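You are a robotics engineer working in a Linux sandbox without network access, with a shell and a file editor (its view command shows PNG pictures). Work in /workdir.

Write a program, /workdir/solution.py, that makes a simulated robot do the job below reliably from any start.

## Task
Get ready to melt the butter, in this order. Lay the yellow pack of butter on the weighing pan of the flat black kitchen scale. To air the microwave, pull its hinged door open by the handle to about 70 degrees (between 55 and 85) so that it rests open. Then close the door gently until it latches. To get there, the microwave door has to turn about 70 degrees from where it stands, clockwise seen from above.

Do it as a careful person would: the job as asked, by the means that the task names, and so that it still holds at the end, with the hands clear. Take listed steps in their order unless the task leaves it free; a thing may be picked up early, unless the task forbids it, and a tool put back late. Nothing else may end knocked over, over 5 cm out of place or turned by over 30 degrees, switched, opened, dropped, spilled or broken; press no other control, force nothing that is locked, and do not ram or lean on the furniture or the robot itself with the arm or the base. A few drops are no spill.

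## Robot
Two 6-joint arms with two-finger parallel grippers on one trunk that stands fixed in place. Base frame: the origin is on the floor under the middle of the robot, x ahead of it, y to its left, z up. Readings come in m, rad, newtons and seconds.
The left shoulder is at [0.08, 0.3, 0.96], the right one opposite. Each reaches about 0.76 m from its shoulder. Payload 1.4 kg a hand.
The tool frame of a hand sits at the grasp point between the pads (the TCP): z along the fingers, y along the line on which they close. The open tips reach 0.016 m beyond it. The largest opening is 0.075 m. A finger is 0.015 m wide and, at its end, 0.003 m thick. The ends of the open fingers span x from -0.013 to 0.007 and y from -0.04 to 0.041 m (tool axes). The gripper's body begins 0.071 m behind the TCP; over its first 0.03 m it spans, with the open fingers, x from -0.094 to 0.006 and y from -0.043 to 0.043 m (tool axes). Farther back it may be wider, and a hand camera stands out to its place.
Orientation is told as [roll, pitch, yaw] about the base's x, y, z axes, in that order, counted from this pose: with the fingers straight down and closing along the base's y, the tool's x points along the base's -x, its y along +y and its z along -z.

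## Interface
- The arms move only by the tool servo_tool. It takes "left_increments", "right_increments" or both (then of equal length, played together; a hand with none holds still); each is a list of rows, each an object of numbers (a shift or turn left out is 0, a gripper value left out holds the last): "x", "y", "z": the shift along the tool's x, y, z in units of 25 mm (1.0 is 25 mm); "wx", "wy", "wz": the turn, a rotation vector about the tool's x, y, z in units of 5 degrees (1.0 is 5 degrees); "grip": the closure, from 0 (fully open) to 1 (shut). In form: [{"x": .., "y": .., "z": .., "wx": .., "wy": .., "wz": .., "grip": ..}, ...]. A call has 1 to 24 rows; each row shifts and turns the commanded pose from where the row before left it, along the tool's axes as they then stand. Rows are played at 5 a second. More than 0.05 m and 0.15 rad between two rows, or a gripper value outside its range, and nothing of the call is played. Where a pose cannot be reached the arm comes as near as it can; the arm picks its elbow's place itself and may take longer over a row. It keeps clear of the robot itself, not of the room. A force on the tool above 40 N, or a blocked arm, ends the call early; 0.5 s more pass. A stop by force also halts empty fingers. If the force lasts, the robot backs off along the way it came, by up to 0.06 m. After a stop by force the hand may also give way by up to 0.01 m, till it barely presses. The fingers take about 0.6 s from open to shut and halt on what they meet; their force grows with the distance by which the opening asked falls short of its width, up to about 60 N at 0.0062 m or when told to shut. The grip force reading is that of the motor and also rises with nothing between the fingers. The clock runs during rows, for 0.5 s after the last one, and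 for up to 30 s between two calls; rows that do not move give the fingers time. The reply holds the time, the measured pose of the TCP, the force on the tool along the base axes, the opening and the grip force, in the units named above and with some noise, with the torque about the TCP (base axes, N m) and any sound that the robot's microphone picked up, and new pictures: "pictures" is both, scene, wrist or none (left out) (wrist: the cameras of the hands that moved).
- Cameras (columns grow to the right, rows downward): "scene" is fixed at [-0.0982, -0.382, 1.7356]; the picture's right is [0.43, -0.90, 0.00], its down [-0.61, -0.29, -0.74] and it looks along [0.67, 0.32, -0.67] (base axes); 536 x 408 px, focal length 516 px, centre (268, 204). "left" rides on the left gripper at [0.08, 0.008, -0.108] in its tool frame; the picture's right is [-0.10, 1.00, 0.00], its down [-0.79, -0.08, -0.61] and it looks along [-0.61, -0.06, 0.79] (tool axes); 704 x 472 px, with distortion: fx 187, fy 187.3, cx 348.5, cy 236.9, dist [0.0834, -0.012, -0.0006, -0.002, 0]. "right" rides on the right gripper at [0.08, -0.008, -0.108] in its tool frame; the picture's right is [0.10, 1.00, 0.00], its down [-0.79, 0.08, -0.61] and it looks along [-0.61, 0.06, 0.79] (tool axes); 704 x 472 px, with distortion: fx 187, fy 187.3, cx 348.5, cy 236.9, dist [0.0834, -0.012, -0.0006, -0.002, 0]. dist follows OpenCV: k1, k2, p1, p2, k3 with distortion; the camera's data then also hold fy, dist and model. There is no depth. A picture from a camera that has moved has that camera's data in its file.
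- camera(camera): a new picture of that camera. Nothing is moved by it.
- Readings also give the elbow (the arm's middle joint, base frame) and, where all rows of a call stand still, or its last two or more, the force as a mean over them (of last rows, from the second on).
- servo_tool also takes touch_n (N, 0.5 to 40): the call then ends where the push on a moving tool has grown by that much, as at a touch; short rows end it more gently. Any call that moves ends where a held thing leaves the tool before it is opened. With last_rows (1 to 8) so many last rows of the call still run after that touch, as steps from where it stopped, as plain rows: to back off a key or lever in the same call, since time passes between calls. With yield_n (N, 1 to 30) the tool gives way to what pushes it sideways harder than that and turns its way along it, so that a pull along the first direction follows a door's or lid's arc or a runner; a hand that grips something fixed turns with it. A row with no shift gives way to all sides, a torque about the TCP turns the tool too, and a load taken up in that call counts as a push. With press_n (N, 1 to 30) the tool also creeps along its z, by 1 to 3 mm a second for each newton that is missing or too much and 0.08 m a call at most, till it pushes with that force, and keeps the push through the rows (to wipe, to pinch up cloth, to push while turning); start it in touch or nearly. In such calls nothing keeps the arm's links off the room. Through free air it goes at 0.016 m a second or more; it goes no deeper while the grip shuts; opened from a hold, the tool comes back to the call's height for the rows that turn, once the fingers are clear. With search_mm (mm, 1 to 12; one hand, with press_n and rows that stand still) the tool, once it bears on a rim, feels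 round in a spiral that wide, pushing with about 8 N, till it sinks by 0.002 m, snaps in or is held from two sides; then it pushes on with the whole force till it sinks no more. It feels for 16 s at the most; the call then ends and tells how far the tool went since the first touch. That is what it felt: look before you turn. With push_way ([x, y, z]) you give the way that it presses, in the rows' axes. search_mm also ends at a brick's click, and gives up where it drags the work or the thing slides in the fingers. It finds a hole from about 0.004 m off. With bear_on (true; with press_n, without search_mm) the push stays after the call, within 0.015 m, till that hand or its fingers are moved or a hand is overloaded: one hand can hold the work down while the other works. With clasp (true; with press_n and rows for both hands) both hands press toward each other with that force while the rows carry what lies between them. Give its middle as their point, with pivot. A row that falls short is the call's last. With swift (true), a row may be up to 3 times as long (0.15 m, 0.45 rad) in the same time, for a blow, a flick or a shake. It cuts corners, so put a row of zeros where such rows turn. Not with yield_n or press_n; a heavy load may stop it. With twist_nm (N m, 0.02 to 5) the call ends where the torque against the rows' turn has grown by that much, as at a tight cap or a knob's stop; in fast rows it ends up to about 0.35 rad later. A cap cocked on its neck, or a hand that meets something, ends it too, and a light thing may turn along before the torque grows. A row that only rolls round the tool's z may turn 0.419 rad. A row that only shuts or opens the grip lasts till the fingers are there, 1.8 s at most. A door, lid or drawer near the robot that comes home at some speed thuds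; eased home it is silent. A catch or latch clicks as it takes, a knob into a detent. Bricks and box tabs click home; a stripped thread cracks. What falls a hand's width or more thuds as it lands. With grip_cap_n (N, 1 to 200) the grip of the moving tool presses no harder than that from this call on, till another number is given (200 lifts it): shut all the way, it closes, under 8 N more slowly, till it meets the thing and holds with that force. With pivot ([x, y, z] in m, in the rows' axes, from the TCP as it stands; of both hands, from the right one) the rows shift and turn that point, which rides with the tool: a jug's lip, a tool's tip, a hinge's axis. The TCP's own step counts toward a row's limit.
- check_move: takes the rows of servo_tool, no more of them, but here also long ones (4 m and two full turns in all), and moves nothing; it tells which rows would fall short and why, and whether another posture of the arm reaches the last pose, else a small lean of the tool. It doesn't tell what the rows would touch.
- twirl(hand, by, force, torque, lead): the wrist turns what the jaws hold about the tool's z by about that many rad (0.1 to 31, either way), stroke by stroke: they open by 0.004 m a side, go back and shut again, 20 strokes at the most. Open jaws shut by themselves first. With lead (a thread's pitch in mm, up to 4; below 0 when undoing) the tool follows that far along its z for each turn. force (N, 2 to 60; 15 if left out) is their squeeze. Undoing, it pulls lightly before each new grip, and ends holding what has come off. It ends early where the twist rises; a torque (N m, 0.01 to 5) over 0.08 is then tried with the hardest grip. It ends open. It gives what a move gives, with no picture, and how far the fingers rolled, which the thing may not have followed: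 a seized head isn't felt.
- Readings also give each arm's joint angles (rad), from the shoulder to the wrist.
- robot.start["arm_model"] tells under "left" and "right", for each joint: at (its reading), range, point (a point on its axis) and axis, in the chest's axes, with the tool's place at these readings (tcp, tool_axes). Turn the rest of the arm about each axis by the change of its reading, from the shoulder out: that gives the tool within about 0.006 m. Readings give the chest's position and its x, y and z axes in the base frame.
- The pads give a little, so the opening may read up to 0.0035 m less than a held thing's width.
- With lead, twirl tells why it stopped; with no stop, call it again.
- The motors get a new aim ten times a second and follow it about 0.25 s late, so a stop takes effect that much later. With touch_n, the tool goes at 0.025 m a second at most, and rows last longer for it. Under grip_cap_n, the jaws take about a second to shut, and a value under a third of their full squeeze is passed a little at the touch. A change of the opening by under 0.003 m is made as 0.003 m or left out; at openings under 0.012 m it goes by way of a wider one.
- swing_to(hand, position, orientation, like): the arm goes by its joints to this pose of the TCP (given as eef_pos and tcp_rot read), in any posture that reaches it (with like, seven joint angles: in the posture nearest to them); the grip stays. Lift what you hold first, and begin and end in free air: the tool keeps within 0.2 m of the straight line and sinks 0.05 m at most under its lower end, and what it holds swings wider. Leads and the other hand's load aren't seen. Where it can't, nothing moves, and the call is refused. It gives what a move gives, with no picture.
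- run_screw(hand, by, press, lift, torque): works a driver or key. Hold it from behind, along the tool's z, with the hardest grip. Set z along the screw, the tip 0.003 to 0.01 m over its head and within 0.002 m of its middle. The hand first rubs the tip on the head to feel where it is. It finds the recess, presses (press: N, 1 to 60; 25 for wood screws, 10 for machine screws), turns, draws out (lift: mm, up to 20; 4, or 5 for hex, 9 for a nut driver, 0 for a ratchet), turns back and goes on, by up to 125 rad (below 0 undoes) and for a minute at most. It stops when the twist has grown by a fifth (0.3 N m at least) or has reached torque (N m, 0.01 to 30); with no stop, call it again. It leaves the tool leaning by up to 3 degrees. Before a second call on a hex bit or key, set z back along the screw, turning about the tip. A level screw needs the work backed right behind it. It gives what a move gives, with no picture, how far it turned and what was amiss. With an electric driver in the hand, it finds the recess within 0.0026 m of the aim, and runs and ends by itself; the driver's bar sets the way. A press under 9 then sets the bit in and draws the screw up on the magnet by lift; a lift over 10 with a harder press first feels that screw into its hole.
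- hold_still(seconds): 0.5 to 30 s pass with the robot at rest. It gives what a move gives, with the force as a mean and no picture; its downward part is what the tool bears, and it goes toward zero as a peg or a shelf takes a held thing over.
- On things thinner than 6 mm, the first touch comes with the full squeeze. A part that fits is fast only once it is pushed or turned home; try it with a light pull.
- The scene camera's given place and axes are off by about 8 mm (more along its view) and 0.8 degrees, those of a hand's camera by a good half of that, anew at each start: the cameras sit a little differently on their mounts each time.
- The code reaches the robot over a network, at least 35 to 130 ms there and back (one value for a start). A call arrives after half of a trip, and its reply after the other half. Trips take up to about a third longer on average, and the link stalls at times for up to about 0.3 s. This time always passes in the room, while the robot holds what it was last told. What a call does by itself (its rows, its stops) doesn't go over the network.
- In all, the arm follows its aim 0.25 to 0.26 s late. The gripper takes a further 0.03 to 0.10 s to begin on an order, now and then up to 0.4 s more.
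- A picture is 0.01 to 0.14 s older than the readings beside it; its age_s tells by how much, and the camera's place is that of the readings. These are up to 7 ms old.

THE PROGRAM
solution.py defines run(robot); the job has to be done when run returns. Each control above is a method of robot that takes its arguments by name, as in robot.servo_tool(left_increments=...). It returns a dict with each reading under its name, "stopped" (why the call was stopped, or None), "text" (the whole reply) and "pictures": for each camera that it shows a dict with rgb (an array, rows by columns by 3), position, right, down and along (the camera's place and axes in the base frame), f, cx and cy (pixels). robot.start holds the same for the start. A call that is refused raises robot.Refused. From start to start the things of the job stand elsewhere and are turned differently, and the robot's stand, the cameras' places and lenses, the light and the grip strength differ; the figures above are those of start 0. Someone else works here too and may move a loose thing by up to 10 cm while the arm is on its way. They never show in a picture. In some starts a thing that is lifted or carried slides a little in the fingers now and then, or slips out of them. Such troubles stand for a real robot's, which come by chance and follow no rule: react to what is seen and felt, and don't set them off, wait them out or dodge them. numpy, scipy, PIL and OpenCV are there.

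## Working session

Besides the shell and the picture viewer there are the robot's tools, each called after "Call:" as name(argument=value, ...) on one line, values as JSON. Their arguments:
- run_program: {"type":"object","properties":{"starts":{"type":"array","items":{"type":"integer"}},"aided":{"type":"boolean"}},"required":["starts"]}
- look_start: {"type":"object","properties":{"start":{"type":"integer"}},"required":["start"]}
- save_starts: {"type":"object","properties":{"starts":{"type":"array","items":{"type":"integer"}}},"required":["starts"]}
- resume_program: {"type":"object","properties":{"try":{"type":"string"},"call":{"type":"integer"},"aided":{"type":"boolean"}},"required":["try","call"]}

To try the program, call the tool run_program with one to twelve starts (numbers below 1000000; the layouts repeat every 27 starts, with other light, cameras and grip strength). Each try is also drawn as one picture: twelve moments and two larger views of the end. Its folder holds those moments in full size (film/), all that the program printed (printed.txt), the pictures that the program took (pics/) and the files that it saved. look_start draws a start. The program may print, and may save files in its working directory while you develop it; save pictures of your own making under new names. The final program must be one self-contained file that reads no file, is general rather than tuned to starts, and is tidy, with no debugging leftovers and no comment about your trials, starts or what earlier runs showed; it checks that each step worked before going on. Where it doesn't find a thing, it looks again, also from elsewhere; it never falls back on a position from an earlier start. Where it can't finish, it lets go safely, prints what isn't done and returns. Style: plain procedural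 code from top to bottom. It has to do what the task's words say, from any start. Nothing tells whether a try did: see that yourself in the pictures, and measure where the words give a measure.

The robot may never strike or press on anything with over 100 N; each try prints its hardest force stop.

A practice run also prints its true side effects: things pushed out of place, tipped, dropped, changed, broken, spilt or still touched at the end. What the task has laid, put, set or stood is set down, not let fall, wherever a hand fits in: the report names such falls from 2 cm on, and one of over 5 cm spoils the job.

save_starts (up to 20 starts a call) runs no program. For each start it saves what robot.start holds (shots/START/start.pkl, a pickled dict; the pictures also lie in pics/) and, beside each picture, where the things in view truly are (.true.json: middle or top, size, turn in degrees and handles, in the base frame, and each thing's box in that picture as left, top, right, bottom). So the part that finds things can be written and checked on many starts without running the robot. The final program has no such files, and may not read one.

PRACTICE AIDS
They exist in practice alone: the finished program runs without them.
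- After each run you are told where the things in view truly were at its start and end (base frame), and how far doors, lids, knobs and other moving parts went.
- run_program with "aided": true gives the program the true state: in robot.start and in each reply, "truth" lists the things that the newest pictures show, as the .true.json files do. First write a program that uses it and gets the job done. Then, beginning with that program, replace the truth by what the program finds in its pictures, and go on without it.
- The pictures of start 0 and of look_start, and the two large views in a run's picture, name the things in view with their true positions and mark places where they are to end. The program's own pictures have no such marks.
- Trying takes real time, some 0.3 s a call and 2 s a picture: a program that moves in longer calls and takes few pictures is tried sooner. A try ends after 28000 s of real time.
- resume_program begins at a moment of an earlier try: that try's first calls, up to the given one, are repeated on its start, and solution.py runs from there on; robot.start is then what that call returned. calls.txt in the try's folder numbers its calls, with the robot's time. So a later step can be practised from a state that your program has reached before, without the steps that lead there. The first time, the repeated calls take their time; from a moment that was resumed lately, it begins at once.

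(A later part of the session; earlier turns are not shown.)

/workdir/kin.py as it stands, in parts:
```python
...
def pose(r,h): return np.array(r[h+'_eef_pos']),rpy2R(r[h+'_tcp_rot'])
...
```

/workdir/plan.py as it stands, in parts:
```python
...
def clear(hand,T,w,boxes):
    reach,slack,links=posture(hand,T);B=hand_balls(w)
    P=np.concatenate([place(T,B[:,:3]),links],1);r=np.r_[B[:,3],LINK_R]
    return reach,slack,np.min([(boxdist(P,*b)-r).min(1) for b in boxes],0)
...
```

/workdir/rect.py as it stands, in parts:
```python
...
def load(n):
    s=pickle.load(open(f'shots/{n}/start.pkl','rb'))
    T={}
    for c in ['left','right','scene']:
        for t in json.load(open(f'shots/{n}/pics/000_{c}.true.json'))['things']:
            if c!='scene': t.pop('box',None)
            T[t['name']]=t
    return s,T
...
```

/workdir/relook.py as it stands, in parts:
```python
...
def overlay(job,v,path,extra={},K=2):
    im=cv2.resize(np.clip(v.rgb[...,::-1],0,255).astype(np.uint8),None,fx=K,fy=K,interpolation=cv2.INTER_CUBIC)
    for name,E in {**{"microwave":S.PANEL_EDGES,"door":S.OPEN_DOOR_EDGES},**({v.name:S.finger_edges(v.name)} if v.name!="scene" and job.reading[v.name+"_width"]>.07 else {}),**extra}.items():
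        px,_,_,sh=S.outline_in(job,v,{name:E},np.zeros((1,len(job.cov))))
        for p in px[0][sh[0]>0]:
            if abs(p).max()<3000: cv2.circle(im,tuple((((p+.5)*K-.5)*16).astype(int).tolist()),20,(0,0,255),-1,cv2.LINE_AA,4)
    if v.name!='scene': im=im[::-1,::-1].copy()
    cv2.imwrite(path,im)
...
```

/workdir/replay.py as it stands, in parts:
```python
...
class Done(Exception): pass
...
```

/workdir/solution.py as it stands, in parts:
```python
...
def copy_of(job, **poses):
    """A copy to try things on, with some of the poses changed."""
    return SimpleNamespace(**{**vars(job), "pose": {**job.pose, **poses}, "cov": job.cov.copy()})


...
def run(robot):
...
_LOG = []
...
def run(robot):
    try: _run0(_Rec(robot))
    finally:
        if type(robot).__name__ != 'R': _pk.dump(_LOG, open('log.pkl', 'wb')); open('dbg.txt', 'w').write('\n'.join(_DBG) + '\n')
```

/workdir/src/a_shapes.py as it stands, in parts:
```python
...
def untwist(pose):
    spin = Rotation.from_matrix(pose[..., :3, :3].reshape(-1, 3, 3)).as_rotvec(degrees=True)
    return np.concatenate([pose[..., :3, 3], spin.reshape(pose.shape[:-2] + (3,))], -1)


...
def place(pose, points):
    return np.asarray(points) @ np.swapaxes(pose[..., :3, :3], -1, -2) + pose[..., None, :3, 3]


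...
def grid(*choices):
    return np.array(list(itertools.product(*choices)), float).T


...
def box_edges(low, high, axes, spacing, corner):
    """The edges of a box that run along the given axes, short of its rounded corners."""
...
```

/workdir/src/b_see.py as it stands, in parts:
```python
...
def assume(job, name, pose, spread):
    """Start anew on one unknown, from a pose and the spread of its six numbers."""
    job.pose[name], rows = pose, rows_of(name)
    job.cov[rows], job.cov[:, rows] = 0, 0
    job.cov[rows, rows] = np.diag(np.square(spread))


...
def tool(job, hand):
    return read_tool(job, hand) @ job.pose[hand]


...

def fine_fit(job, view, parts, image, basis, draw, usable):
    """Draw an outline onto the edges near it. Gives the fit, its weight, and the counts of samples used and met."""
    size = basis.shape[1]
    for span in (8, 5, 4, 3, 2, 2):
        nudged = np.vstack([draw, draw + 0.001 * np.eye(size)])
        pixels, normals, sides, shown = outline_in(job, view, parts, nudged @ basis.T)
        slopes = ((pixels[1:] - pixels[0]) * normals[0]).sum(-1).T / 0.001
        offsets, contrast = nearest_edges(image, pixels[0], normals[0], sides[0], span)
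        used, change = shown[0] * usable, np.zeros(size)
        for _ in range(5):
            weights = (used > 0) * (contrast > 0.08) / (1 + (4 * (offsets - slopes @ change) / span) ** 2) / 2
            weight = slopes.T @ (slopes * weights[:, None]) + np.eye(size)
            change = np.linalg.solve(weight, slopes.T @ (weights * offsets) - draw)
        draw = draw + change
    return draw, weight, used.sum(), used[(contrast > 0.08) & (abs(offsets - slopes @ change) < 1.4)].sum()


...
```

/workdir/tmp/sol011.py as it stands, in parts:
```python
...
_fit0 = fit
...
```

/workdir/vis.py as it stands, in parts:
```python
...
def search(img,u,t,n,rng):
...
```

View /workdir/runs/014_start79/film.png

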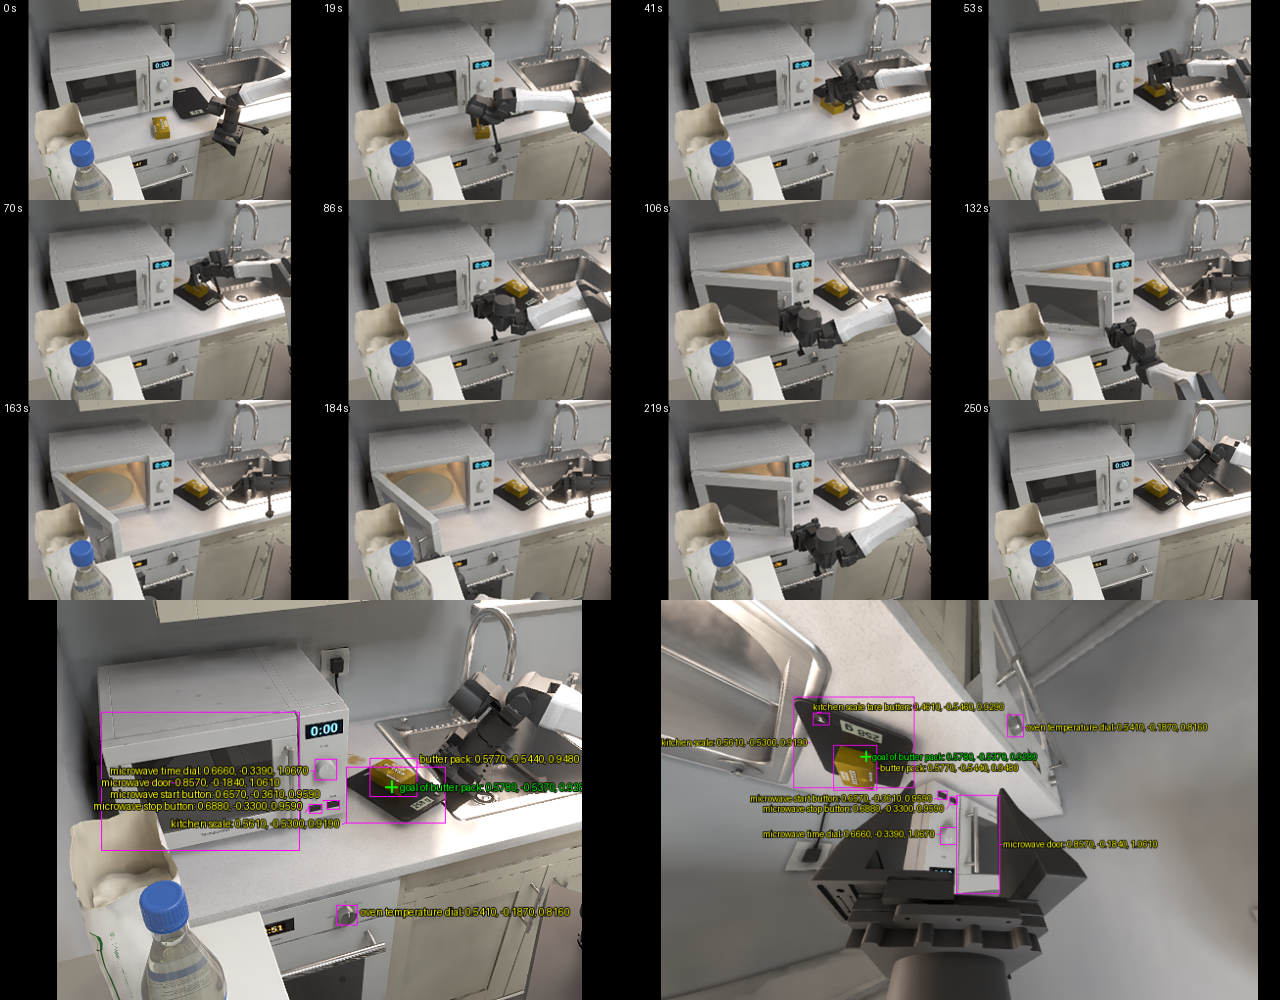

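```bash
cd /workdir && python3 - <<'E'
import pickle,numpy as np,glob
log=pickle.load(open('runs/014_start79/log.pkl','rb'))
print([t for t in log[16][2]['truth'] if 'butter' in t['name']])
for i,(k,kw,r) in enumerate(log[:36]):
    T={t['name']:t for t in r.get('truth',[])}
    if T and i>9: print(i,[(n[:6],[v for k,v in T[n].items() if 'middle' in k or 'turn' in k or 'tilt' in k]) for n in('butter pack','kitchen scale') if n in T])
E
for d in runs/014*; do echo -n "$d: "; grep "butter \[" $d/dbg.txt | grep " ok " | awk '{print $1, $0}' | sed 's/  */ /g' | python3 -c "
import sys,re
o=[]
for l in sys.stdin:
    m=re.search(r'(#\d+) .* (\d+/\d+) chi (\d+).*butter \[ ?(\S+) +(\S+) +([\d.]+) *\] (\S+) tilt (\d+)',l)
    o.append('%s z%.0f t%s'%(m[1],(float(m[6])-.91)*1000,m[8]))
print(' '.join(o[2:]))"; done
```

```text
[{'name': 'butter pack', 'centre': [0.617, -0.223, 0.93], 'size': [0.1, 0.062, 0.04], 'yaw': 130.0, 'tilt': 0, 'foot_top_z': [0.91, 0.95]}]
10 [('butter', [0]), ('kitche', [0])]
11 [('butter', [0]), ('kitche', [0])]
12 [('butter', [0]), ('kitche', [0])]
13 [('butter', [0]), ('kitche', [0])]
14 [('butter', [2]), ('kitche', [0])]
15 [('butter', [0]), ('kitche', [0])]
16 [('butter', [0]), ('kitche', [0])]
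17 [('butter', [11]), ('kitche', [0])]
18 [('butter', [7]), ('kitche', [0])]
19 [('butter', [6]), ('kitche', [0])]
20 [('butter', [6]), ('kitche', [0])]
21 [('butter', [6]), ('kitche', [0])]
22 [('butter', [4]), ('kitche', [0])]
23 [('butter', [4]), ('kitche', [0])]
24 [('butter', [4]), ('kitche', [0])]
25 [('butter', [2]), ('kitche', [0])]
26 [('butter', [2]), ('kitche', [0])]
27 [('butter', [5]), ('kitche', [0])]
28 [('butter', [5]), ('kitche', [0])]
29 [('butter', [5]), ('kitche', [0])]
30 [('butter', [5]), ('kitche', [0])]
31 [('butter', [4]), ('kitche', [0])]
32 [('butter', [4]), ('kitche', [0])]
33 [('butter', [0]), ('kitche', [0])]
34 [('butter', [0]), ('kitche', [0])]
35 [('butter', [0]), ('kitche', [0])]
runs/014_start56: #10 z-1 t0 #20 z17 t2 #24 z38 t3 #28 z17 t0 #106 z17 t0
runs/014_start58: #11 z-1 t0 #18 z10 t1 #22 z41 t1 #27 z17 t0 #103 z17 t0
runs/014_start59: #9 z-1 t0 #11 z-0 t0 #13 z-0 t0 #20 z10 t1 #24 z36 t1 #29 z19 t0 #105 z19 t0
runs/014_start60: #10 z-0 t0 #16 z11 t3 #20 z34 t1 #25 z18 t0 #105 z18 t0
runs/014_start61: #10 z-1 t0 #16 z14 t1 #22 z38 t0 #26 z18 t0 #102 z17 t0
runs/014_start63: #10 z-1 t0 #18 z12 t1 #22 z39 t0 #27 z18 t0 #103 z18 t0
runs/014_start64: #9 z-0 t0 #12 z-0 t0 #15 z0 t0 #20 z7 t9 #22 z36 t2 #27 z17 t0 #106 z16 t0
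runs/014_start66: #9 z-0 t0 #13 z-1 t0 #16 z-1 t0 #23 z10 t1 #27 z40 t1 #31 z18 t0 #111 z18 t0
runs/014_start67: #10 z-0 t0 #19 z11 t1 #23 z38 t1 #28 z18 t0 #103 z18 t0
runs/014_start73: #10 z-0 t0 #18 z11 t4 #22 z39 t1 #26 z20 t0 #103 z20 t0
runs/014_start78: #11 z-0 t0 #19 z18 t3 #22 z37 t1 #26 z17 t0 #104 z16 t0
runs/014_start79: #10 z-1 t0 #16 z5 t5 #20 z35 t4 #24 z31 t3 #26 z38 t1 #28 z37 t1 #35 z20 t0 #113 z20 t0
```

```bash
cd /workdir && cat > t36.py <<'E'
import pickle,numpy as np,glob,sys
for f in sorted(glob.glob('runs/%s*/log.pkl'%sys.argv[1])):
    log=pickle.load(open(f,'rb'));o=[];z0=None
    for i,(k,kw,r) in enumerate(log):
        T={t['name']:t for t in r.get('truth',[])}
        if k=='servo_tool' and 0.052<r['right_width']<0.07 and 'butter pack' in T:
            b=T['butter pack'];z=r['right_eef_pos'][2]
            if z0 is None: z0=z
            o.append(('*' if 'pictures' in kw else '')+'%.0f/%.0f'%((z-z0)*1000,(b['foot_top_z'][0]-.91)*1000)+('t%d'%b['tilt'] if b['tilt']>2 else '')+('g%.0f'%r['right_grip_force'] if r['right_grip_force']<25 else ''))
    print(f[9:-8],' '.join(o))
E
python3 t36.py 014; python3 t36.py 011
```

```text
start56 0/0 5/3 17/17 *18/17 32/27 33/28 41/37 *41/38 24/19
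start58 0/0 2/0 11/10 12/10 *12/10 36/35 39/38 42/42 *42/42 22/22 18/18
start59 0/0 5/2 11/8 11/9 *11/9 32/30 31/29 38/36 *38/37 32/29t3 20/18
start60 0/0 5/3 12/10 *12/10 30/27 26/24t3 35/33 *35/34 23/23 20/20
start61 0/0 3/0 15/12 16/15 *16/15 30/27 36/34 46/45 45/44 40/40 *40/40 20/19
start63 0/0 2/0 7/3t3 12/10 *12/10 38/36 39/37 39/38 *40/38 22/21 19/18
start64 0/0 3/0 12/10 *12/10 41/36t9 *42/36t9 21/19t6 20/18t6
start66 0/0 3/0 8/6 9/7 12/10 *13/10 48/44 47/43t3 41/39 *41/39 20/18
start67 0/0 2/0 5/0t3 11/8 15/12 *15/12 44/38 47/43 41/37 *41/37 27/23 22/18
start73 0/0 12/10 13/11 *13/11 35/30 37/32 41/36 *41/36 24/18
start78 0/0 1/0 2/0 9/7 16/12 *17/12 45/43t3 36/36 *36/36 18/18
start79 0/0 2/0 12/0g22 *12/0 38/18t11 37/18t7 42/24t6 *42/24t6 36/18t4 39/21t4 *39/21t4 53/37 *53/37 53/31t5 *54/31t5 48/26t5 39/18t4 38/18t4
start14 0/0 7/6 17/16 *17/16 31/31 25/25 30/29 36/35t3 *37/35t3 27/28 25/25 17/18
start18 0/0 3/0 4/0 10/6 17/7t3 *17/6t3 54/38t6 51/34t6 45/27t6 *46/28t6 45/27t6 *45/27t6 33/18t3 31/18t3 31/18t3 20/18 21/18 30/26 29/24 30/26 33/28 *33/28 46/42 *46/42 22/18
start2 0/0 3/0 7/4 11/9 14/12 *14/12 48/34t18 49/34t19 49/34t19 49/35t19 49/35t19 49/35t19 5/0t4 6/0 8/0 12/3 14/6 18/10 19/11 *19/11 44/34t5 51/42t4 *51/42t4 44/36 *44/36 28/21 25/18
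start24 0/0 5/3 13/12 14/12 *14/12 33/32 31/31 42/42 *42/42 40/40 *40/40 21/21 18/18
start3 
start8 0/0 2/0 5/3 3/1 16/14 *16/14 53/46t13 53/42t18 54/44t17 *54/45t17 35/25t16 28/18t16
```

```bash
cd /workdir && cat t35.py; echo ------; cat t34.py; echo -----; cat replay.py; echo ----; cat relook.py
```

```text
import pickle,glob,copy,numpy as np,solution as S,relook
from numpy.linalg import inv
for f in sorted(glob.glob('tmp/bf_*.pkl')):
    for i,job,view,count,tr in pickle.load(open(f,'rb')):
        if job.held is None: continue
        v=copy.copy(view);v.yellow=view.yellow*2.5;j=S.copy_of(job);j.rng=np.random.default_rng(0);ok=S.spot_in_hand(j,v)
        B=j.pose['butter'];d=inv(job.pose['butter'])@B
        print(f[7:-4],i,'%s%d/%d'%('' if ok else '!',j.last_fit[1],j.last_fit[0]),(S.untwist(d)*([1000]*3+[1]*3)).round(),'mid',S.place(B,[(0,0,.02)])[0].round(3),tr[0]['centre'] if tr else '')
        relook.overlay(j,v,f'tmp/h_{f[7:-4]}_{i}.png',{'butter':S.BUTTER_EDGES})
------
import pickle,glob,copy,numpy as np,solution as S
from numpy.linalg import inv
rows=[]
for f in sorted(glob.glob('tmp/bf_*.pkl')):
    for i,job,view,count,tr in pickle.load(open(f,'rb')):
        if job.held is not None or count!=1000: continue
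        o=[]
        for k in (2.5,):
            v=copy.copy(view);v.yellow=view.yellow*k;j=S.copy_of(job);j.rng=np.random.default_rng(0);ok=S._fit0(j,v,{'butter':S.BUTTER_EDGES},count)
            o.append('%s%d/%d'%('' if ok else '!',j.last_fit[1],j.last_fit[0])+(' %.0f'%((S.heading(j.pose['butter'])-tr[0]['turn']+90)%180-90) if ok and tr and 'turn' in tr[0] else ''))
        rows.append(f[10:-4]+' %d '%i+' '.join(o))
print(' | '.join(rows))
-----
"""replay a logged run through the present solution.py (open loop); overlays go to tmp/ov_*.png"""
import pickle,sys,importlib,time,os,glob
import numpy as np,cv2
import solution as S
class Done(Exception): pass
class R:
    class Refused(Exception): pass
    def __init__(s,log): s.log=log;s.i=0;s.start=log[0][2]
    def __getattr__(s,k):
        def g(**kw):
            s.i+=1
            if s.i>=len(s.log): raise Done()
            return s.log[s.i][2]
        return g
_ph=S.photograph;_look=S.look;last={}
def ph(job,c):
    v=_ph(job,c);last['v']=v;last['i']=len(S._LOG)-1;return v
def look(job,c,*n,**k):
    ok=_look(job,c,*n,**k);v=last['v'];K=2
    im=cv2.resize(np.clip(v.rgb[...,::-1],0,255).astype(np.uint8),None,fx=K,fy=K,interpolation=cv2.INTER_CUBIC)
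    for name,E in {**{"microwave":S.PANEL_EDGES,"door":S.OPEN_DOOR_EDGES},**S.OUTLINES,**({v.name:S.finger_edges(v.name)} if v.name!="scene" and job.reading[v.name+"_width"]>.07 else {})}.items():
        if name in job.found or name==v.name:
            px,_,_,sh=S.outline_in(job,v,{name:E},np.zeros((1,len(job.cov))))
            for p in px[0][sh[0]>0]:
                if abs(p).max()<3000: cv2.circle(im,tuple((((p+.5)*K-.5)*16).astype(int).tolist()),20,(0,0,255),-1,cv2.LINE_AA,4)
    if v.name!='scene': im=im[::-1,::-1].copy()
    cv2.imwrite('tmp/ov_%s_%03d.png'%(last['d'],last['i']),im)
    return ok
S.photograph=ph;S.look=look
if __name__=='__main__':
    for d in sys.argv[1:]:
        S._DBG.clear();S._LOG.clear();print(d);last['d']=os.path.basename(d.rstrip('/'))
        try: S.run(R(pickle.load(open(d+'/log.pkl','rb'))))
        except Done: pass
        finally: print('\n'.join(S._DBG))
----
"""re-run only the looks of a logged run (independent of control flow) with the present perception.
usage: relook.py run [from_call]; uses the door angle from the hand when the bar is held"""
import pickle,sys,os
import numpy as np,cv2
import solution as S
def overlay(job,v,path,extra={},K=2):
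    im=cv2.resize(np.clip(v.rgb[...,::-1],0,255).astype(np.uint8),None,fx=K,fy=K,interpolation=cv2.INTER_CUBIC)
    for name,E in {**{"microwave":S.PANEL_EDGES,"door":S.OPEN_DOOR_EDGES},**({v.name:S.finger_edges(v.name)} if v.name!="scene" and job.reading[v.name+"_width"]>.07 else {}),**extra}.items():
        px,_,_,sh=S.outline_in(job,v,{name:E},np.zeros((1,len(job.cov))))
        for p in px[0][sh[0]>0]:
            if abs(p).max()<3000: cv2.circle(im,tuple((((p+.5)*K-.5)*16).astype(int).tolist()),20,(0,0,255),-1,cv2.LINE_AA,4)
    if v.name!='scene': im=im[::-1,::-1].copy()
    cv2.imwrite(path,im)
class R:
    def __init__(s,log): s.log=log;s.i=0;s.start=log[0][2]
    def __getattr__(s,k): return lambda **kw: s.log[s.i][2]
def go(d,cb=None,quiet=False):
    log=pickle.load(open(d+'/log.pkl','rb'));r=R(log);job=S.new_job(r);S._DBG.clear();S._LOG.clear();S._LOG.append(0)
    views=[];_ph=S.photograph
    def ph(job,c): v=_ph(job,c);views.append(v);return v
    S.photograph=ph
    grip=None
    for i in range(1,len(log)):
        k,kw,rep=log[i];r.i=i;S._LOG.append(0)
        hand='left' if 'left_increments' in kw else 'right'
        if k=='camera' or 'pictures' in kw:
            cam=kw.get('camera',hand)
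            if cam=='left' and not hasattr(job,'door_phase'):
                S.fit_mount(job,S.photograph(job,cam));continue
            ok=S.look(job,cam,'door' if hasattr(job,'door_phase') and (cam!='right' or job.reading['right_eef_pos'][0]>0.45) else 'microwave')
            overlay(job,views[-1],'tmp/ov_%s_%03d.png'%(os.path.basename(d),i))
            if cb: cb(job,views[-1],i,ok)
        elif k=='servo_tool':
            before=S.tool(job,hand);job.reading=rep
            di,an=S.apart(before,S.tool(job,hand))
            S.doubt(job,hand,np.sqrt(min(1,di/0.15+an/40))*np.array([.0035]*3+[.6,1,.6]))
            if S.holds_bar(job,hand):
                job.door_phase=1
                p=S.place(np.linalg.inv(S.pose_of(job,'microwave'))@S.tool(job,hand),[(0,0,0)])[0]
                a=np.degrees(np.arctan2(p[1],p[0])-np.arctan2(S.BAR[1],S.BAR[0]))
                S.assume(job,'door',S.turn('z',a),[0]*5+[1]);S._p('  #%d held: door %.1f radius err %.1f'%(i,-a,1000*(np.hypot(*p[:2])-np.hypot(*S.BAR[:2]))))
    S.photograph=_ph
    if not quiet: print('\n'.join(S._DBG))
if __name__=='__main__':
    for d in sys.argv[1:]: print(d);go(d.rstrip('/'))
```

```bash
cd /workdir && cp solution.py tmp/solution_014.py && cat > t37.py <<'E'
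"""capture the in-hand looks of runs made with the present code"""
import pickle,sys,copy,os,numpy as np,solution as S,replay
S.look=replay._look;S.photograph=replay._ph
def stop(job): raise replay.Done()
S.air_microwave=stop
_s=S.spot_in_hand
for d in sys.argv[1:]:
    log=pickle.load(open(d+'/log.pkl','rb'));out=[];r=replay.R(log);S._LOG.clear()
    def cap(job,view):
        j=S.copy_of(job);j.robot=None;j.rng=None
        out.append((r.i,j,view,0,[t for t in log[r.i][2].get('truth',[]) if 'butter' in t['name']]));return _s(job,view)
    S.spot_in_hand=cap
    try: S.run(r)
    except replay.Done: pass
    pickle.dump(out,open('tmp/bf_%s.pkl'%os.path.basename(d),'wb'));print(d,len(out),end='; ')
E
ls tmp/bf_*; (python3 t37.py runs/014_start5* runs/014_start7* runs/013_start3 > tmp/o1.txt 2>&1 &); python3 t37.py runs/014_start6*; sleep 15; cat tmp/o1.txt
```

```text
tmp/bf_011_start14.pkl
tmp/bf_011_start18.pkl
tmp/bf_011_start2.pkl
tmp/bf_011_start24.pkl
tmp/bf_011_start3.pkl
tmp/bf_011_start8.pkl
tmp/bf_012_start3.pkl
runs/014_start60 2; runs/014_start61 2; runs/014_start63 2; runs/014_start64 2; runs/014_start66 2; runs/014_start67 2; 
```

```bash
cd /workdir && sleep 20; cat tmp/o1.txt; echo; cat > t38.py <<'E'
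import pickle,glob,copy,sys,numpy as np,solution as S,relook
from numpy.linalg import inv
C=[]
for f in sorted(glob.glob('tmp/bf_*.pkl')):
    for i,job,view,count,tr in pickle.load(open(f,'rb')):
        if job.held is None or not tr: continue
        v=copy.copy(view)
        if f[7:10]<'013': v.yellow=view.yellow*2.5
        C.append((f[7:-4].replace('start','')+'#%d'%i,job,v,tr[0]))
def low(B): return S.place(B,S.grid((-.05,.05),(-.031,.031),(0,)).T)[:,2].min()
if __name__=='__main__':
  priors=eval(sys.argv[1])
  for name,job,v,tr in C:
    o=[]
    for k,p in enumerate(priors):
        j=S.copy_of(job);j.rng=np.random.default_rng(0)
        S.assume(j,"butter",S.tool(j,"right")@j.held,p);ok=S._fit0(j,v,{"butter":S.BUTTER_EDGES},2000)
        B=j.pose['butter'];d=S.untwist(inv(job.pose['butter'])@B)
        e=(S.place(B,[(0,0,.02)])[0]-tr['centre'])*1000
        o.append('%s%d/%d xy%2.0f z%3.0f t%2.0f r%3.0f p%3.0f'%(' ' if ok else '!',j.last_fit[1],j.last_fit[0],np.hypot(*e[:2]),e[2],np.degrees(np.arccos(B[2,2])),d[3],d[4]))
        if k==0: relook.overlay(j,v,f'tmp/h_{name}.png',{'butter':S.BUTTER_EDGES})
    print('%-10s slid%3.0f t%2d'%(name,(S.place(job.pose['butter'],[(0,0,.02)])[0,2]-tr['centre'][2])*1000,tr['tilt']),' |'.join(o))
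E
python3 t38.py "[[.006,.003,.003,2,4,4],[.005,.003,.008,1.5,2,3],[.005,.003,.008,1,1,3]]"
```

```text
runs/014_start56 2; runs/014_start58 2; runs/014_start59 2; runs/014_start73 2; runs/014_start78 2; runs/014_start79 5; runs/013_start3 3; 
011_14#19  slid -0 t 2  29/35 xy10 z -1 t 4 r  3 p  1 | 26/34 xy10 z -1 t 5 r  2 p  0 |!19/34 xy10 z -0 t 7 r -0 p -0
011_14#25  slid -2 t 3  36/36 xy 6 z -3 t 2 r  1 p  0 | 35/36 xy 6 z -4 t 1 r  1 p -0 | 33/36 xy 6 z -4 t 1 r  0 p -0
011_18#18  slid  4 t 3  38/38 xy 8 z  5 t 2 r  1 p  3 | 38/38 xy 8 z  6 t 2 r  0 p  3 | 37/38 xy 8 z  6 t 1 r -0 p  2
011_18#22  slid  7 t 6  37/39 xy10 z  6 t 1 r  0 p  1 | 38/39 xy10 z  5 t 1 r  0 p  1 | 37/39 xy10 z  6 t 1 r  0 p  1
011_18#25  slid  6 t 6  38/39 xy 8 z  6 t 1 r  0 p  1 | 29/34 xy 9 z  6 t 1 r  0 p -1 | 29/34 xy 9 z  6 t 0 r  0 p -0
011_18#45  slid  3 t 1  46/46 xy 6 z  3 t 0 r  0 p  0 | 46/46 xy 6 z  2 t 0 r  0 p  0 | 47/47 xy 6 z  3 t 0 r  0 p  0
011_18#47  slid  1 t 0  46/46 xy 7 z  1 t 0 r  0 p -0 | 46/46 xy 7 z  1 t 0 r  0 p -0 | 47/47 xy 7 z  1 t 0 r  0 p -0
011_2#18   slid -2 t 0  40/40 xy 2 z  0 t 1 r -0 p -2 | 40/40 xy 2 z  1 t 1 r -0 p -2 | 40/40 xy 2 z  1 t 1 r  0 p -2
011_2#61   slid -2 t 0  40/40 xy 1 z -2 t 2 r -5 p -2 | 35/39 xy 1 z -2 t 4 r -4 p -1 |!18/40 xy 2 z -2 t 7 r  0 p  0
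011_2#65   slid -0 t 4  39/39 xy 3 z  0 t 2 r -1 p  0 | 39/39 xy 2 z  1 t 2 r -1 p  0 | 39/39 xy 2 z  1 t 2 r -1 p  0
011_2#67   slid  1 t 2  39/39 xy 2 z  1 t 1 r -0 p  0 | 39/39 xy 2 z  1 t 1 r -0 p  0 | 39/39 xy 2 z  1 t 1 r -0 p  0
011_24#18  slid -1 t 0  40/40 xy10 z  0 t 1 r  1 p  1 | 40/40 xy11 z  2 t 1 r  1 p  1 | 40/40 xy11 z  2 t 0 r  1 p  1
011_24#22  slid -1 t 2  38/38 xy15 z -1 t 0 r -0 p -0 | 38/38 xy15 z -1 t 0 r -0 p -0 | 38/38 xy15 z -1 t 0 r -0 p -0
011_24#24  slid -1 t 1  38/38 xy14 z -1 t 0 r  0 p -0 | 38/39 xy14 z -1 t 0 r  0 p -0 | 38/39 xy14 z -1 t 0 r  0 p -0
011_8#29   slid -5 t 0  30/30 xy 2 z -2 t 2 r  0 p -2 | 31/31 xy 2 z -0 t 0 r -0 p -0 | 30/30 xy 2 z -0 t 0 r -0 p -0
011_8#34   slid-16 t17  32/35 xy 4 z-16 t 1 r  0 p  0 | 31/35 xy 4 z-16 t 1 r  0 p  0 | 31/35 xy 4 z-16 t 1 r  0 p  0
012_3#33   slid  1 t 1  32/32 xy 4 z  2 t 1 r  0 p  1 | 32/32 xy 4 z  2 t 1 r  0 p  0 | 32/32 xy 4 z  1 t 0 r  0 p  0
012_3#61   slid  1 t 1  32/32 xy 3 z  1 t 1 r  0 p  1 | 32/32 xy 3 z  1 t 1 r  0 p  0 | 32/32 xy 3 z  1 t 1 r  0 p  0
012_3#79   slid -2 t 0  31/31 xy 3 z  1 t 2 r  0 p -1 | 31/31 xy 3 z  2 t 0 r -0 p  0 | 31/31 xy 3 z  2 t 0 r -0 p  0
012_3#98   slid  1 t 0 !16/32 xy 3 z  1 t 7 r -0 p  0 |!15/32 xy 3 z  1 t 7 r -0 p  0 |!13/32 xy 3 z  1 t 7 r -0 p  0
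012_3#102  slid -1 t 5  25/32 xy 4 z  0 t 3 r  3 p  0 |!17/32 xy 4 z -1 t 0 r  0 p -0 |!15/32 xy 4 z -1 t 0 r  0 p -0
013_3#33   slid  5 t 1  32/32 xy 4 z  2 t 1 r  0 p  1 | 31/32 xy 4 z  1 t 0 r  0 p  0 | 32/33 xy 4 z  1 t 0 r  0 p -0
013_3#37   slid  1 t 2  32/32 xy 5 z  1 t 1 r  0 p  0 | 32/32 xy 5 z  1 t 1 r  0 p -0 | 32/32 xy 5 z  1 t 1 r  0 p -0
013_3#41   slid  2 t 1  32/32 xy 4 z  2 t 0 r -0 p  0 | 32/32 xy 4 z  1 t 0 r -0 p  0 | 32/32 xy 4 z  1 t 0 r -0 p  0
014_56#20  slid -4 t 1  39/39 xy 2 z -0 t 2 r -0 p -3 | 35/35 xy 2 z -2 t 2 r  0 p  1 | 35/35 xy 2 z -1 t 1 r  0 p  0
014_56#24  slid  1 t 1  41/41 xy 3 z -1 t 3 r  0 p  3 | 41/41 xy 3 z -2 t 3 r  0 p  3 | 41/41 xy 3 z -3 t 2 r  1 p  2
014_58#18  slid  2 t 0  36/36 xy 5 z -1 t 1 r -0 p  0 | 35/36 xy 6 z -2 t 1 r  0 p  0 | 35/36 xy 6 z -1 t 1 r  0 p  0
014_58#22  slid -2 t 1  42/42 xy 9 z -2 t 0 r -0 p  0 | 42/42 xy 9 z -2 t 0 r  0 p  0 | 43/43 xy 9 z -2 t 0 r  0 p  0
014_59#20  slid  1 t 1  32/32 xy 3 z -0 t 1 r -0 p  0 | 32/32 xy 3 z -0 t 1 r -0 p  0 | 32/32 xy 3 z -0 t 1 r -0 p  0
014_59#24  slid -2 t 2  33/33 xy 3 z -2 t 1 r -0 p  0 | 33/33 xy 3 z -2 t 1 r -0 p  0 | 33/33 xy 3 z -1 t 0 r -0 p  0
014_60#16  slid  1 t 2  45/45 xy 7 z -0 t 3 r -3 p  1 | 40/44 xy 7 z -1 t 4 r -2 p  1 | 36/44 xy 7 z  0 t 6 r -1 p  0
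014_60#20  slid -1 t 2  44/44 xy 9 z -1 t 1 r -0 p -0 | 44/44 xy 9 z -1 t 1 r -0 p -0 | 44/44 xy 9 z -1 t 1 r -0 p -0
014_61#16  slid -1 t 0  44/44 xy 6 z -1 t 1 r -0 p  0 | 44/44 xy 6 z -0 t 1 r -0 p  0 | 44/44 xy 6 z -0 t 0 r -0 p  0
014_61#22  slid -2 t 0  43/43 xy 3 z -2 t 0 r  0 p -0 | 44/44 xy 3 z -2 t 0 r  0 p -0 | 43/43 xy 3 z -2 t 0 r  0 p -0
014_63#18  slid  2 t 1  42/42 xy 3 z  1 t 1 r  0 p  1 | 41/41 xy 3 z  1 t 1 r  0 p  1 | 30/36 xy 3 z -1 t 1 r -0 p -0
014_63#22  slid -0 t 1  41/41 xy 6 z  0 t 0 r -0 p  0 | 41/41 xy 6 z  1 t 0 r  0 p  0 | 42/42 xy 6 z  0 t 0 r  0 p  0
014_64#20  slid -3 t 1  38/43 xy 5 z -4 t 9 r  0 p -7 |!29/43 xy 6 z -3 t 2 r  0 p -0 | 42/42 xy 6 z  1 t 1 r  0 p  0
014_64#22  slid -9 t 9  33/41 xy 4 z -8 t 2 r  0 p  2 | 33/41 xy 4 z -7 t 2 r -0 p  1 | 38/41 xy 3 z -9 t 1 r -0 p -0
014_66#23  slid -1 t 1  44/44 xy 4 z -1 t 1 r -0 p -0 | 45/45 xy 5 z -1 t 1 r -0 p -0 | 45/45 xy 5 z -1 t 1 r -0 p -0
014_66#27  slid -1 t 1  44/44 xy 3 z  0 t 1 r -1 p -0 | 45/45 xy 3 z  0 t 1 r -1 p -0 | 44/44 xy 3 z  0 t 1 r -1 p -0
014_67#19  slid -1 t 1  33/33 xy 1 z -2 t 1 r  0 p  1 | 33/33 xy 2 z -1 t 1 r  0 p  0 | 33/33 xy 1 z -1 t 1 r  0 p  0
014_67#23  slid  1 t 1  32/32 xy 3 z  1 t 1 r  0 p  0 | 32/32 xy 3 z  1 t 1 r  0 p  0 | 32/32 xy 3 z  1 t 1 r  0 p  0
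014_73#18  slid  3 t 2  48/49 xy 2 z -1 t 3 r -3 p  1 | 43/48 xy 2 z -2 t 5 r -2 p  1 | 41/48 xy 2 z -2 t 5 r -1 p  1
014_73#22  slid  3 t 0  46/47 xy 2 z  3 t 1 r -0 p  0 | 48/49 xy 2 z  2 t 1 r -0 p  0 | 49/49 xy 2 z  2 t 0 r -0 p  0
014_78#19  slid  2 t 2  39/39 xy11 z  3 t 3 r  1 p  3 | 38/38 xy11 z  3 t 3 r  1 p  2 | 38/38 xy11 z  3 t 2 r  1 p  1
014_78#22  slid  0 t 2  39/39 xy15 z  0 t 1 r -1 p -0 | 39/39 xy15 z  0 t 1 r -0 p -0 | 39/39 xy15 z  0 t 1 r -0 p -0
014_79#16  slid 11 t 0  31/38 xy 2 z  5 t 5 r  0 p  6 | 39/39 xy 1 z -1 t 1 r -0 p -0 | 38/38 xy 1 z -1 t 1 r -0 p -0
014_79#20  slid  6 t 6  35/39 xy 1 z  5 t 4 r  0 p -3 | 32/38 xy 1 z  6 t 1 r  0 p -1 | 38/44 xy 1 z  7 t 0 r -0 p  1
014_79#24  slid  7 t 4  38/38 xy 6 z  6 t 3 r  0 p -2 | 36/38 xy 6 z  6 t 1 r  0 p -1 | 34/38 xy 6 z  6 t 1 r  0 p -0
014_79#26  slid  1 t 2  38/38 xy 5 z  1 t 1 r -0 p -1 | 38/38 xy 5 z  1 t 1 r -0 p -1 | 38/38 xy 5 z  1 t 0 r  0 p -0
014_79#28  slid  3 t 5  46/46 xy 2 z  3 t 4 r -0 p  5 | 39/39 xy 2 z -0 t 1 r -0 p -0 | 39/39 xy 2 z -0 t 2 r -0 p -0
```

```bash
cd /workdir && python3 - <<'E'
import cv2,numpy as np
ims=[]
for n in ('014_64#20','014_79#16','014_79#20','011_18#22'):
    im=cv2.imread(f'tmp/h_{n}.png');h,w=im.shape[:2]
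    ims.append(cv2.resize(im[250:650,450:950],None,fx=1.3,fy=1.3))
cv2.imwrite('tmp/m.png',np.vstack([np.hstack(ims[:2]),np.hstack(ims[2:])]))
E
```

```text
(no output)
```

View /workdir/tmp/m.png

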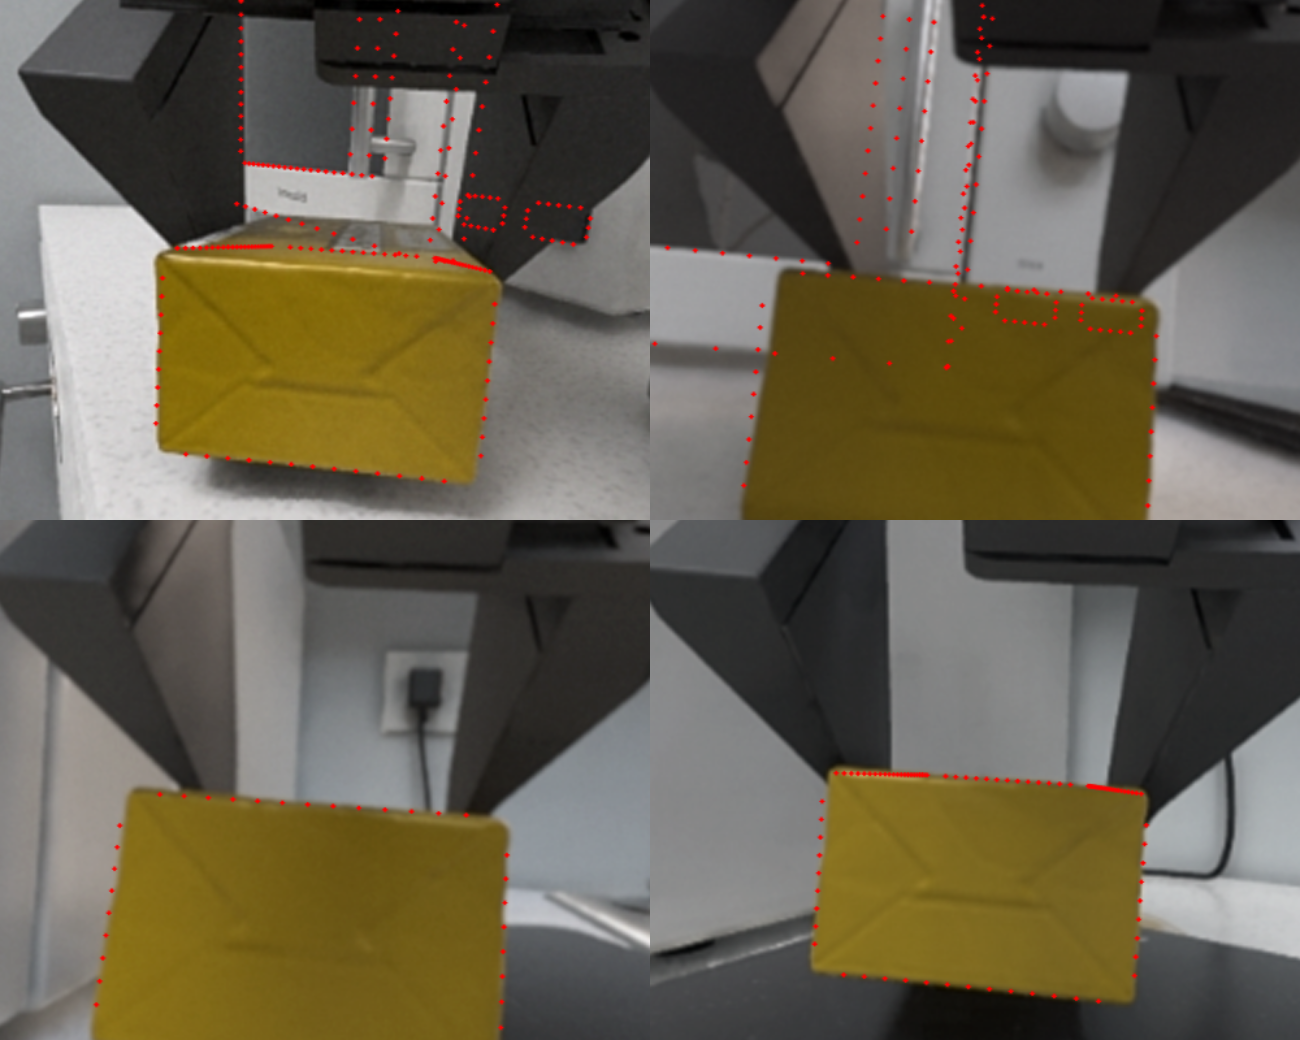

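```bash
cd /workdir && cat > t39.py <<'E'
import t38,solution as S,numpy as np,inspect,sys
from numpy.linalg import inv
src=inspect.getsource(S.fine_fit);f0=S.fine_fit
ns=dict(vars(S));exec(src.replace('(used > 0) *','used *'),ns);f1=ns['fine_fit']
ENDS=S.box_edges((-.0492, -.0302, .0008), (.0492, .0302, .0392), (1, 2), .0045, .002)
V=eval(sys.argv[1]);tot=np.zeros((len(V),4))
for name,job,v,tr in t38.C:
    o=[];bad=False
    for k,(ff,E,p) in enumerate(V):
        S.fine_fit=ff
        j=S.copy_of(job);j.rng=np.random.default_rng(0)
        S.assume(j,"butter",S.tool(j,"right")@j.held,p);ok=S._fit0(j,v,{"butter":E},2000)
        B=j.pose['butter'];e=(S.place(B,[(0,0,.02)])[0]-tr['centre'])*1000;t=np.degrees(np.arccos(B[2,2]))
        o.append('%s%d/%d z%3.0f t%2.0f'%(' ' if ok else '!',j.last_fit[1],j.last_fit[0],e[2],t))
        tot[k]+=[not ok,e[2]**2,(t-tr['tilt'])**2,1];bad|=(not ok) or abs(e[2])>3.5 or abs(t-tr['tilt'])>2.5
    if bad: print('%-10s slid%3.0f t%2d'%(name,(S.place(job.pose['butter'],[(0,0,.02)])[0,2]-tr['centre'][2])*1000,tr['tilt']),' |'.join(o))
print(tot[:,0],np.sqrt(tot[:,1:3]/tot[:,3:]).round(2).tolist())
E
python3 t39.py "[(f0,S.BUTTER_EDGES,[.005,.003,.008,2,1.5,3]),(f1,S.BUTTER_EDGES,[.005,.003,.008,2,4,3]),(f0,ENDS,[.005,.003,.008,2,4,3]),(f0,ENDS,[.005,.003,.008,2,2,3])]"
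```

```text
011_14#19  slid -0 t 2  29/34 z -1 t 4 | 37/40 z  4 t 8 | 36/40 z  4 t 8 | 29/34 z -1 t 4
011_14#25  slid -2 t 3  36/36 z -4 t 1 | 36/36 z -4 t 2 | 41/41 z -1 t 5 | 40/40 z -1 t 4
011_18#18  slid  4 t 3  38/38 z  6 t 2 | 38/38 z  5 t 2 | 38/39 z  5 t 2 | 38/38 z  5 t 2
011_18#22  slid  7 t 6  38/39 z  5 t 1 | 33/35 z  4 t 1 | 38/39 z  5 t 1 | 39/40 z  5 t 1
011_18#25  slid  6 t 6  37/39 z  6 t 1 | 39/40 z  6 t 1 | 38/39 z  6 t 1 | 38/39 z  6 t 1
011_2#61   slid -2 t 0  40/40 z -2 t 2 | 40/41 z -2 t 3 | 39/40 z -2 t 3 | 39/40 z -2 t 3
011_8#29   slid -5 t 0  30/30 z  0 t 0 | 30/30 z -0 t 0 | 34/35 z  7 t10 | 30/30 z -0 t 0
011_8#34   slid-16 t17  31/35 z-16 t 1 | 31/34 z-16 t 1 | 30/30 z-15 t 0 | 29/30 z-15 t 0
012_3#98   slid  1 t 0 !16/32 z  1 t 7 |!15/32 z  1 t 7 |!15/32 z  1 t 7 |!17/32 z  1 t 7
012_3#102  slid -1 t 5 !23/32 z -1 t 0 | 26/32 z  1 t 3 | 26/32 z  1 t 3 | 26/32 z  1 t 3
014_59#20  slid  1 t 1  33/33 z -0 t 1 | 33/33 z -0 t 1 | 37/40 z  6 t 8 | 32/32 z -0 t 1
014_64#20  slid -3 t 1  33/43 z -1 t 3 | 37/41 z -5 t 9 | 37/41 z -5 t 9 |!28/43 z -3 t 2
014_64#22  slid -9 t 9  38/41 z -9 t 1 | 38/41 z -9 t 1 | 38/41 z -9 t 1 | 38/41 z -9 t 1
014_67#19  slid -1 t 1  33/33 z -1 t 1 | 33/33 z -1 t 1 | 37/37 z  5 t 7 | 33/33 z -1 t 1
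014_67#23  slid  1 t 1  32/32 z  1 t 1 | 32/32 z  1 t 1 | 37/38 z  6 t 8 | 32/32 z  1 t 1
014_79#16  slid 11 t 0  38/38 z -1 t 1 | 39/39 z -1 t 1 | 39/44 z  5 t 7 | 39/39 z -1 t 1
014_79#20  slid  6 t 6  32/38 z  6 t 1 | 38/38 z  3 t 5 | 38/38 z  3 t 5 | 39/44 z  7 t 1
014_79#24  slid  7 t 4  34/38 z  6 t 1 | 38/38 z  5 t 3 | 38/38 z  5 t 3 | 36/38 z  6 t 1
014_79#28  slid  3 t 5  39/39 z -0 t 2 | 39/39 z  0 t 1 | 44/44 z  3 t 4 | 44/44 z  3 t 4
[2. 1. 1. 2.] [[3.37, 3.25], [3.34, 3.36], [3.75, 4.08], [3.35, 3.24]]
```

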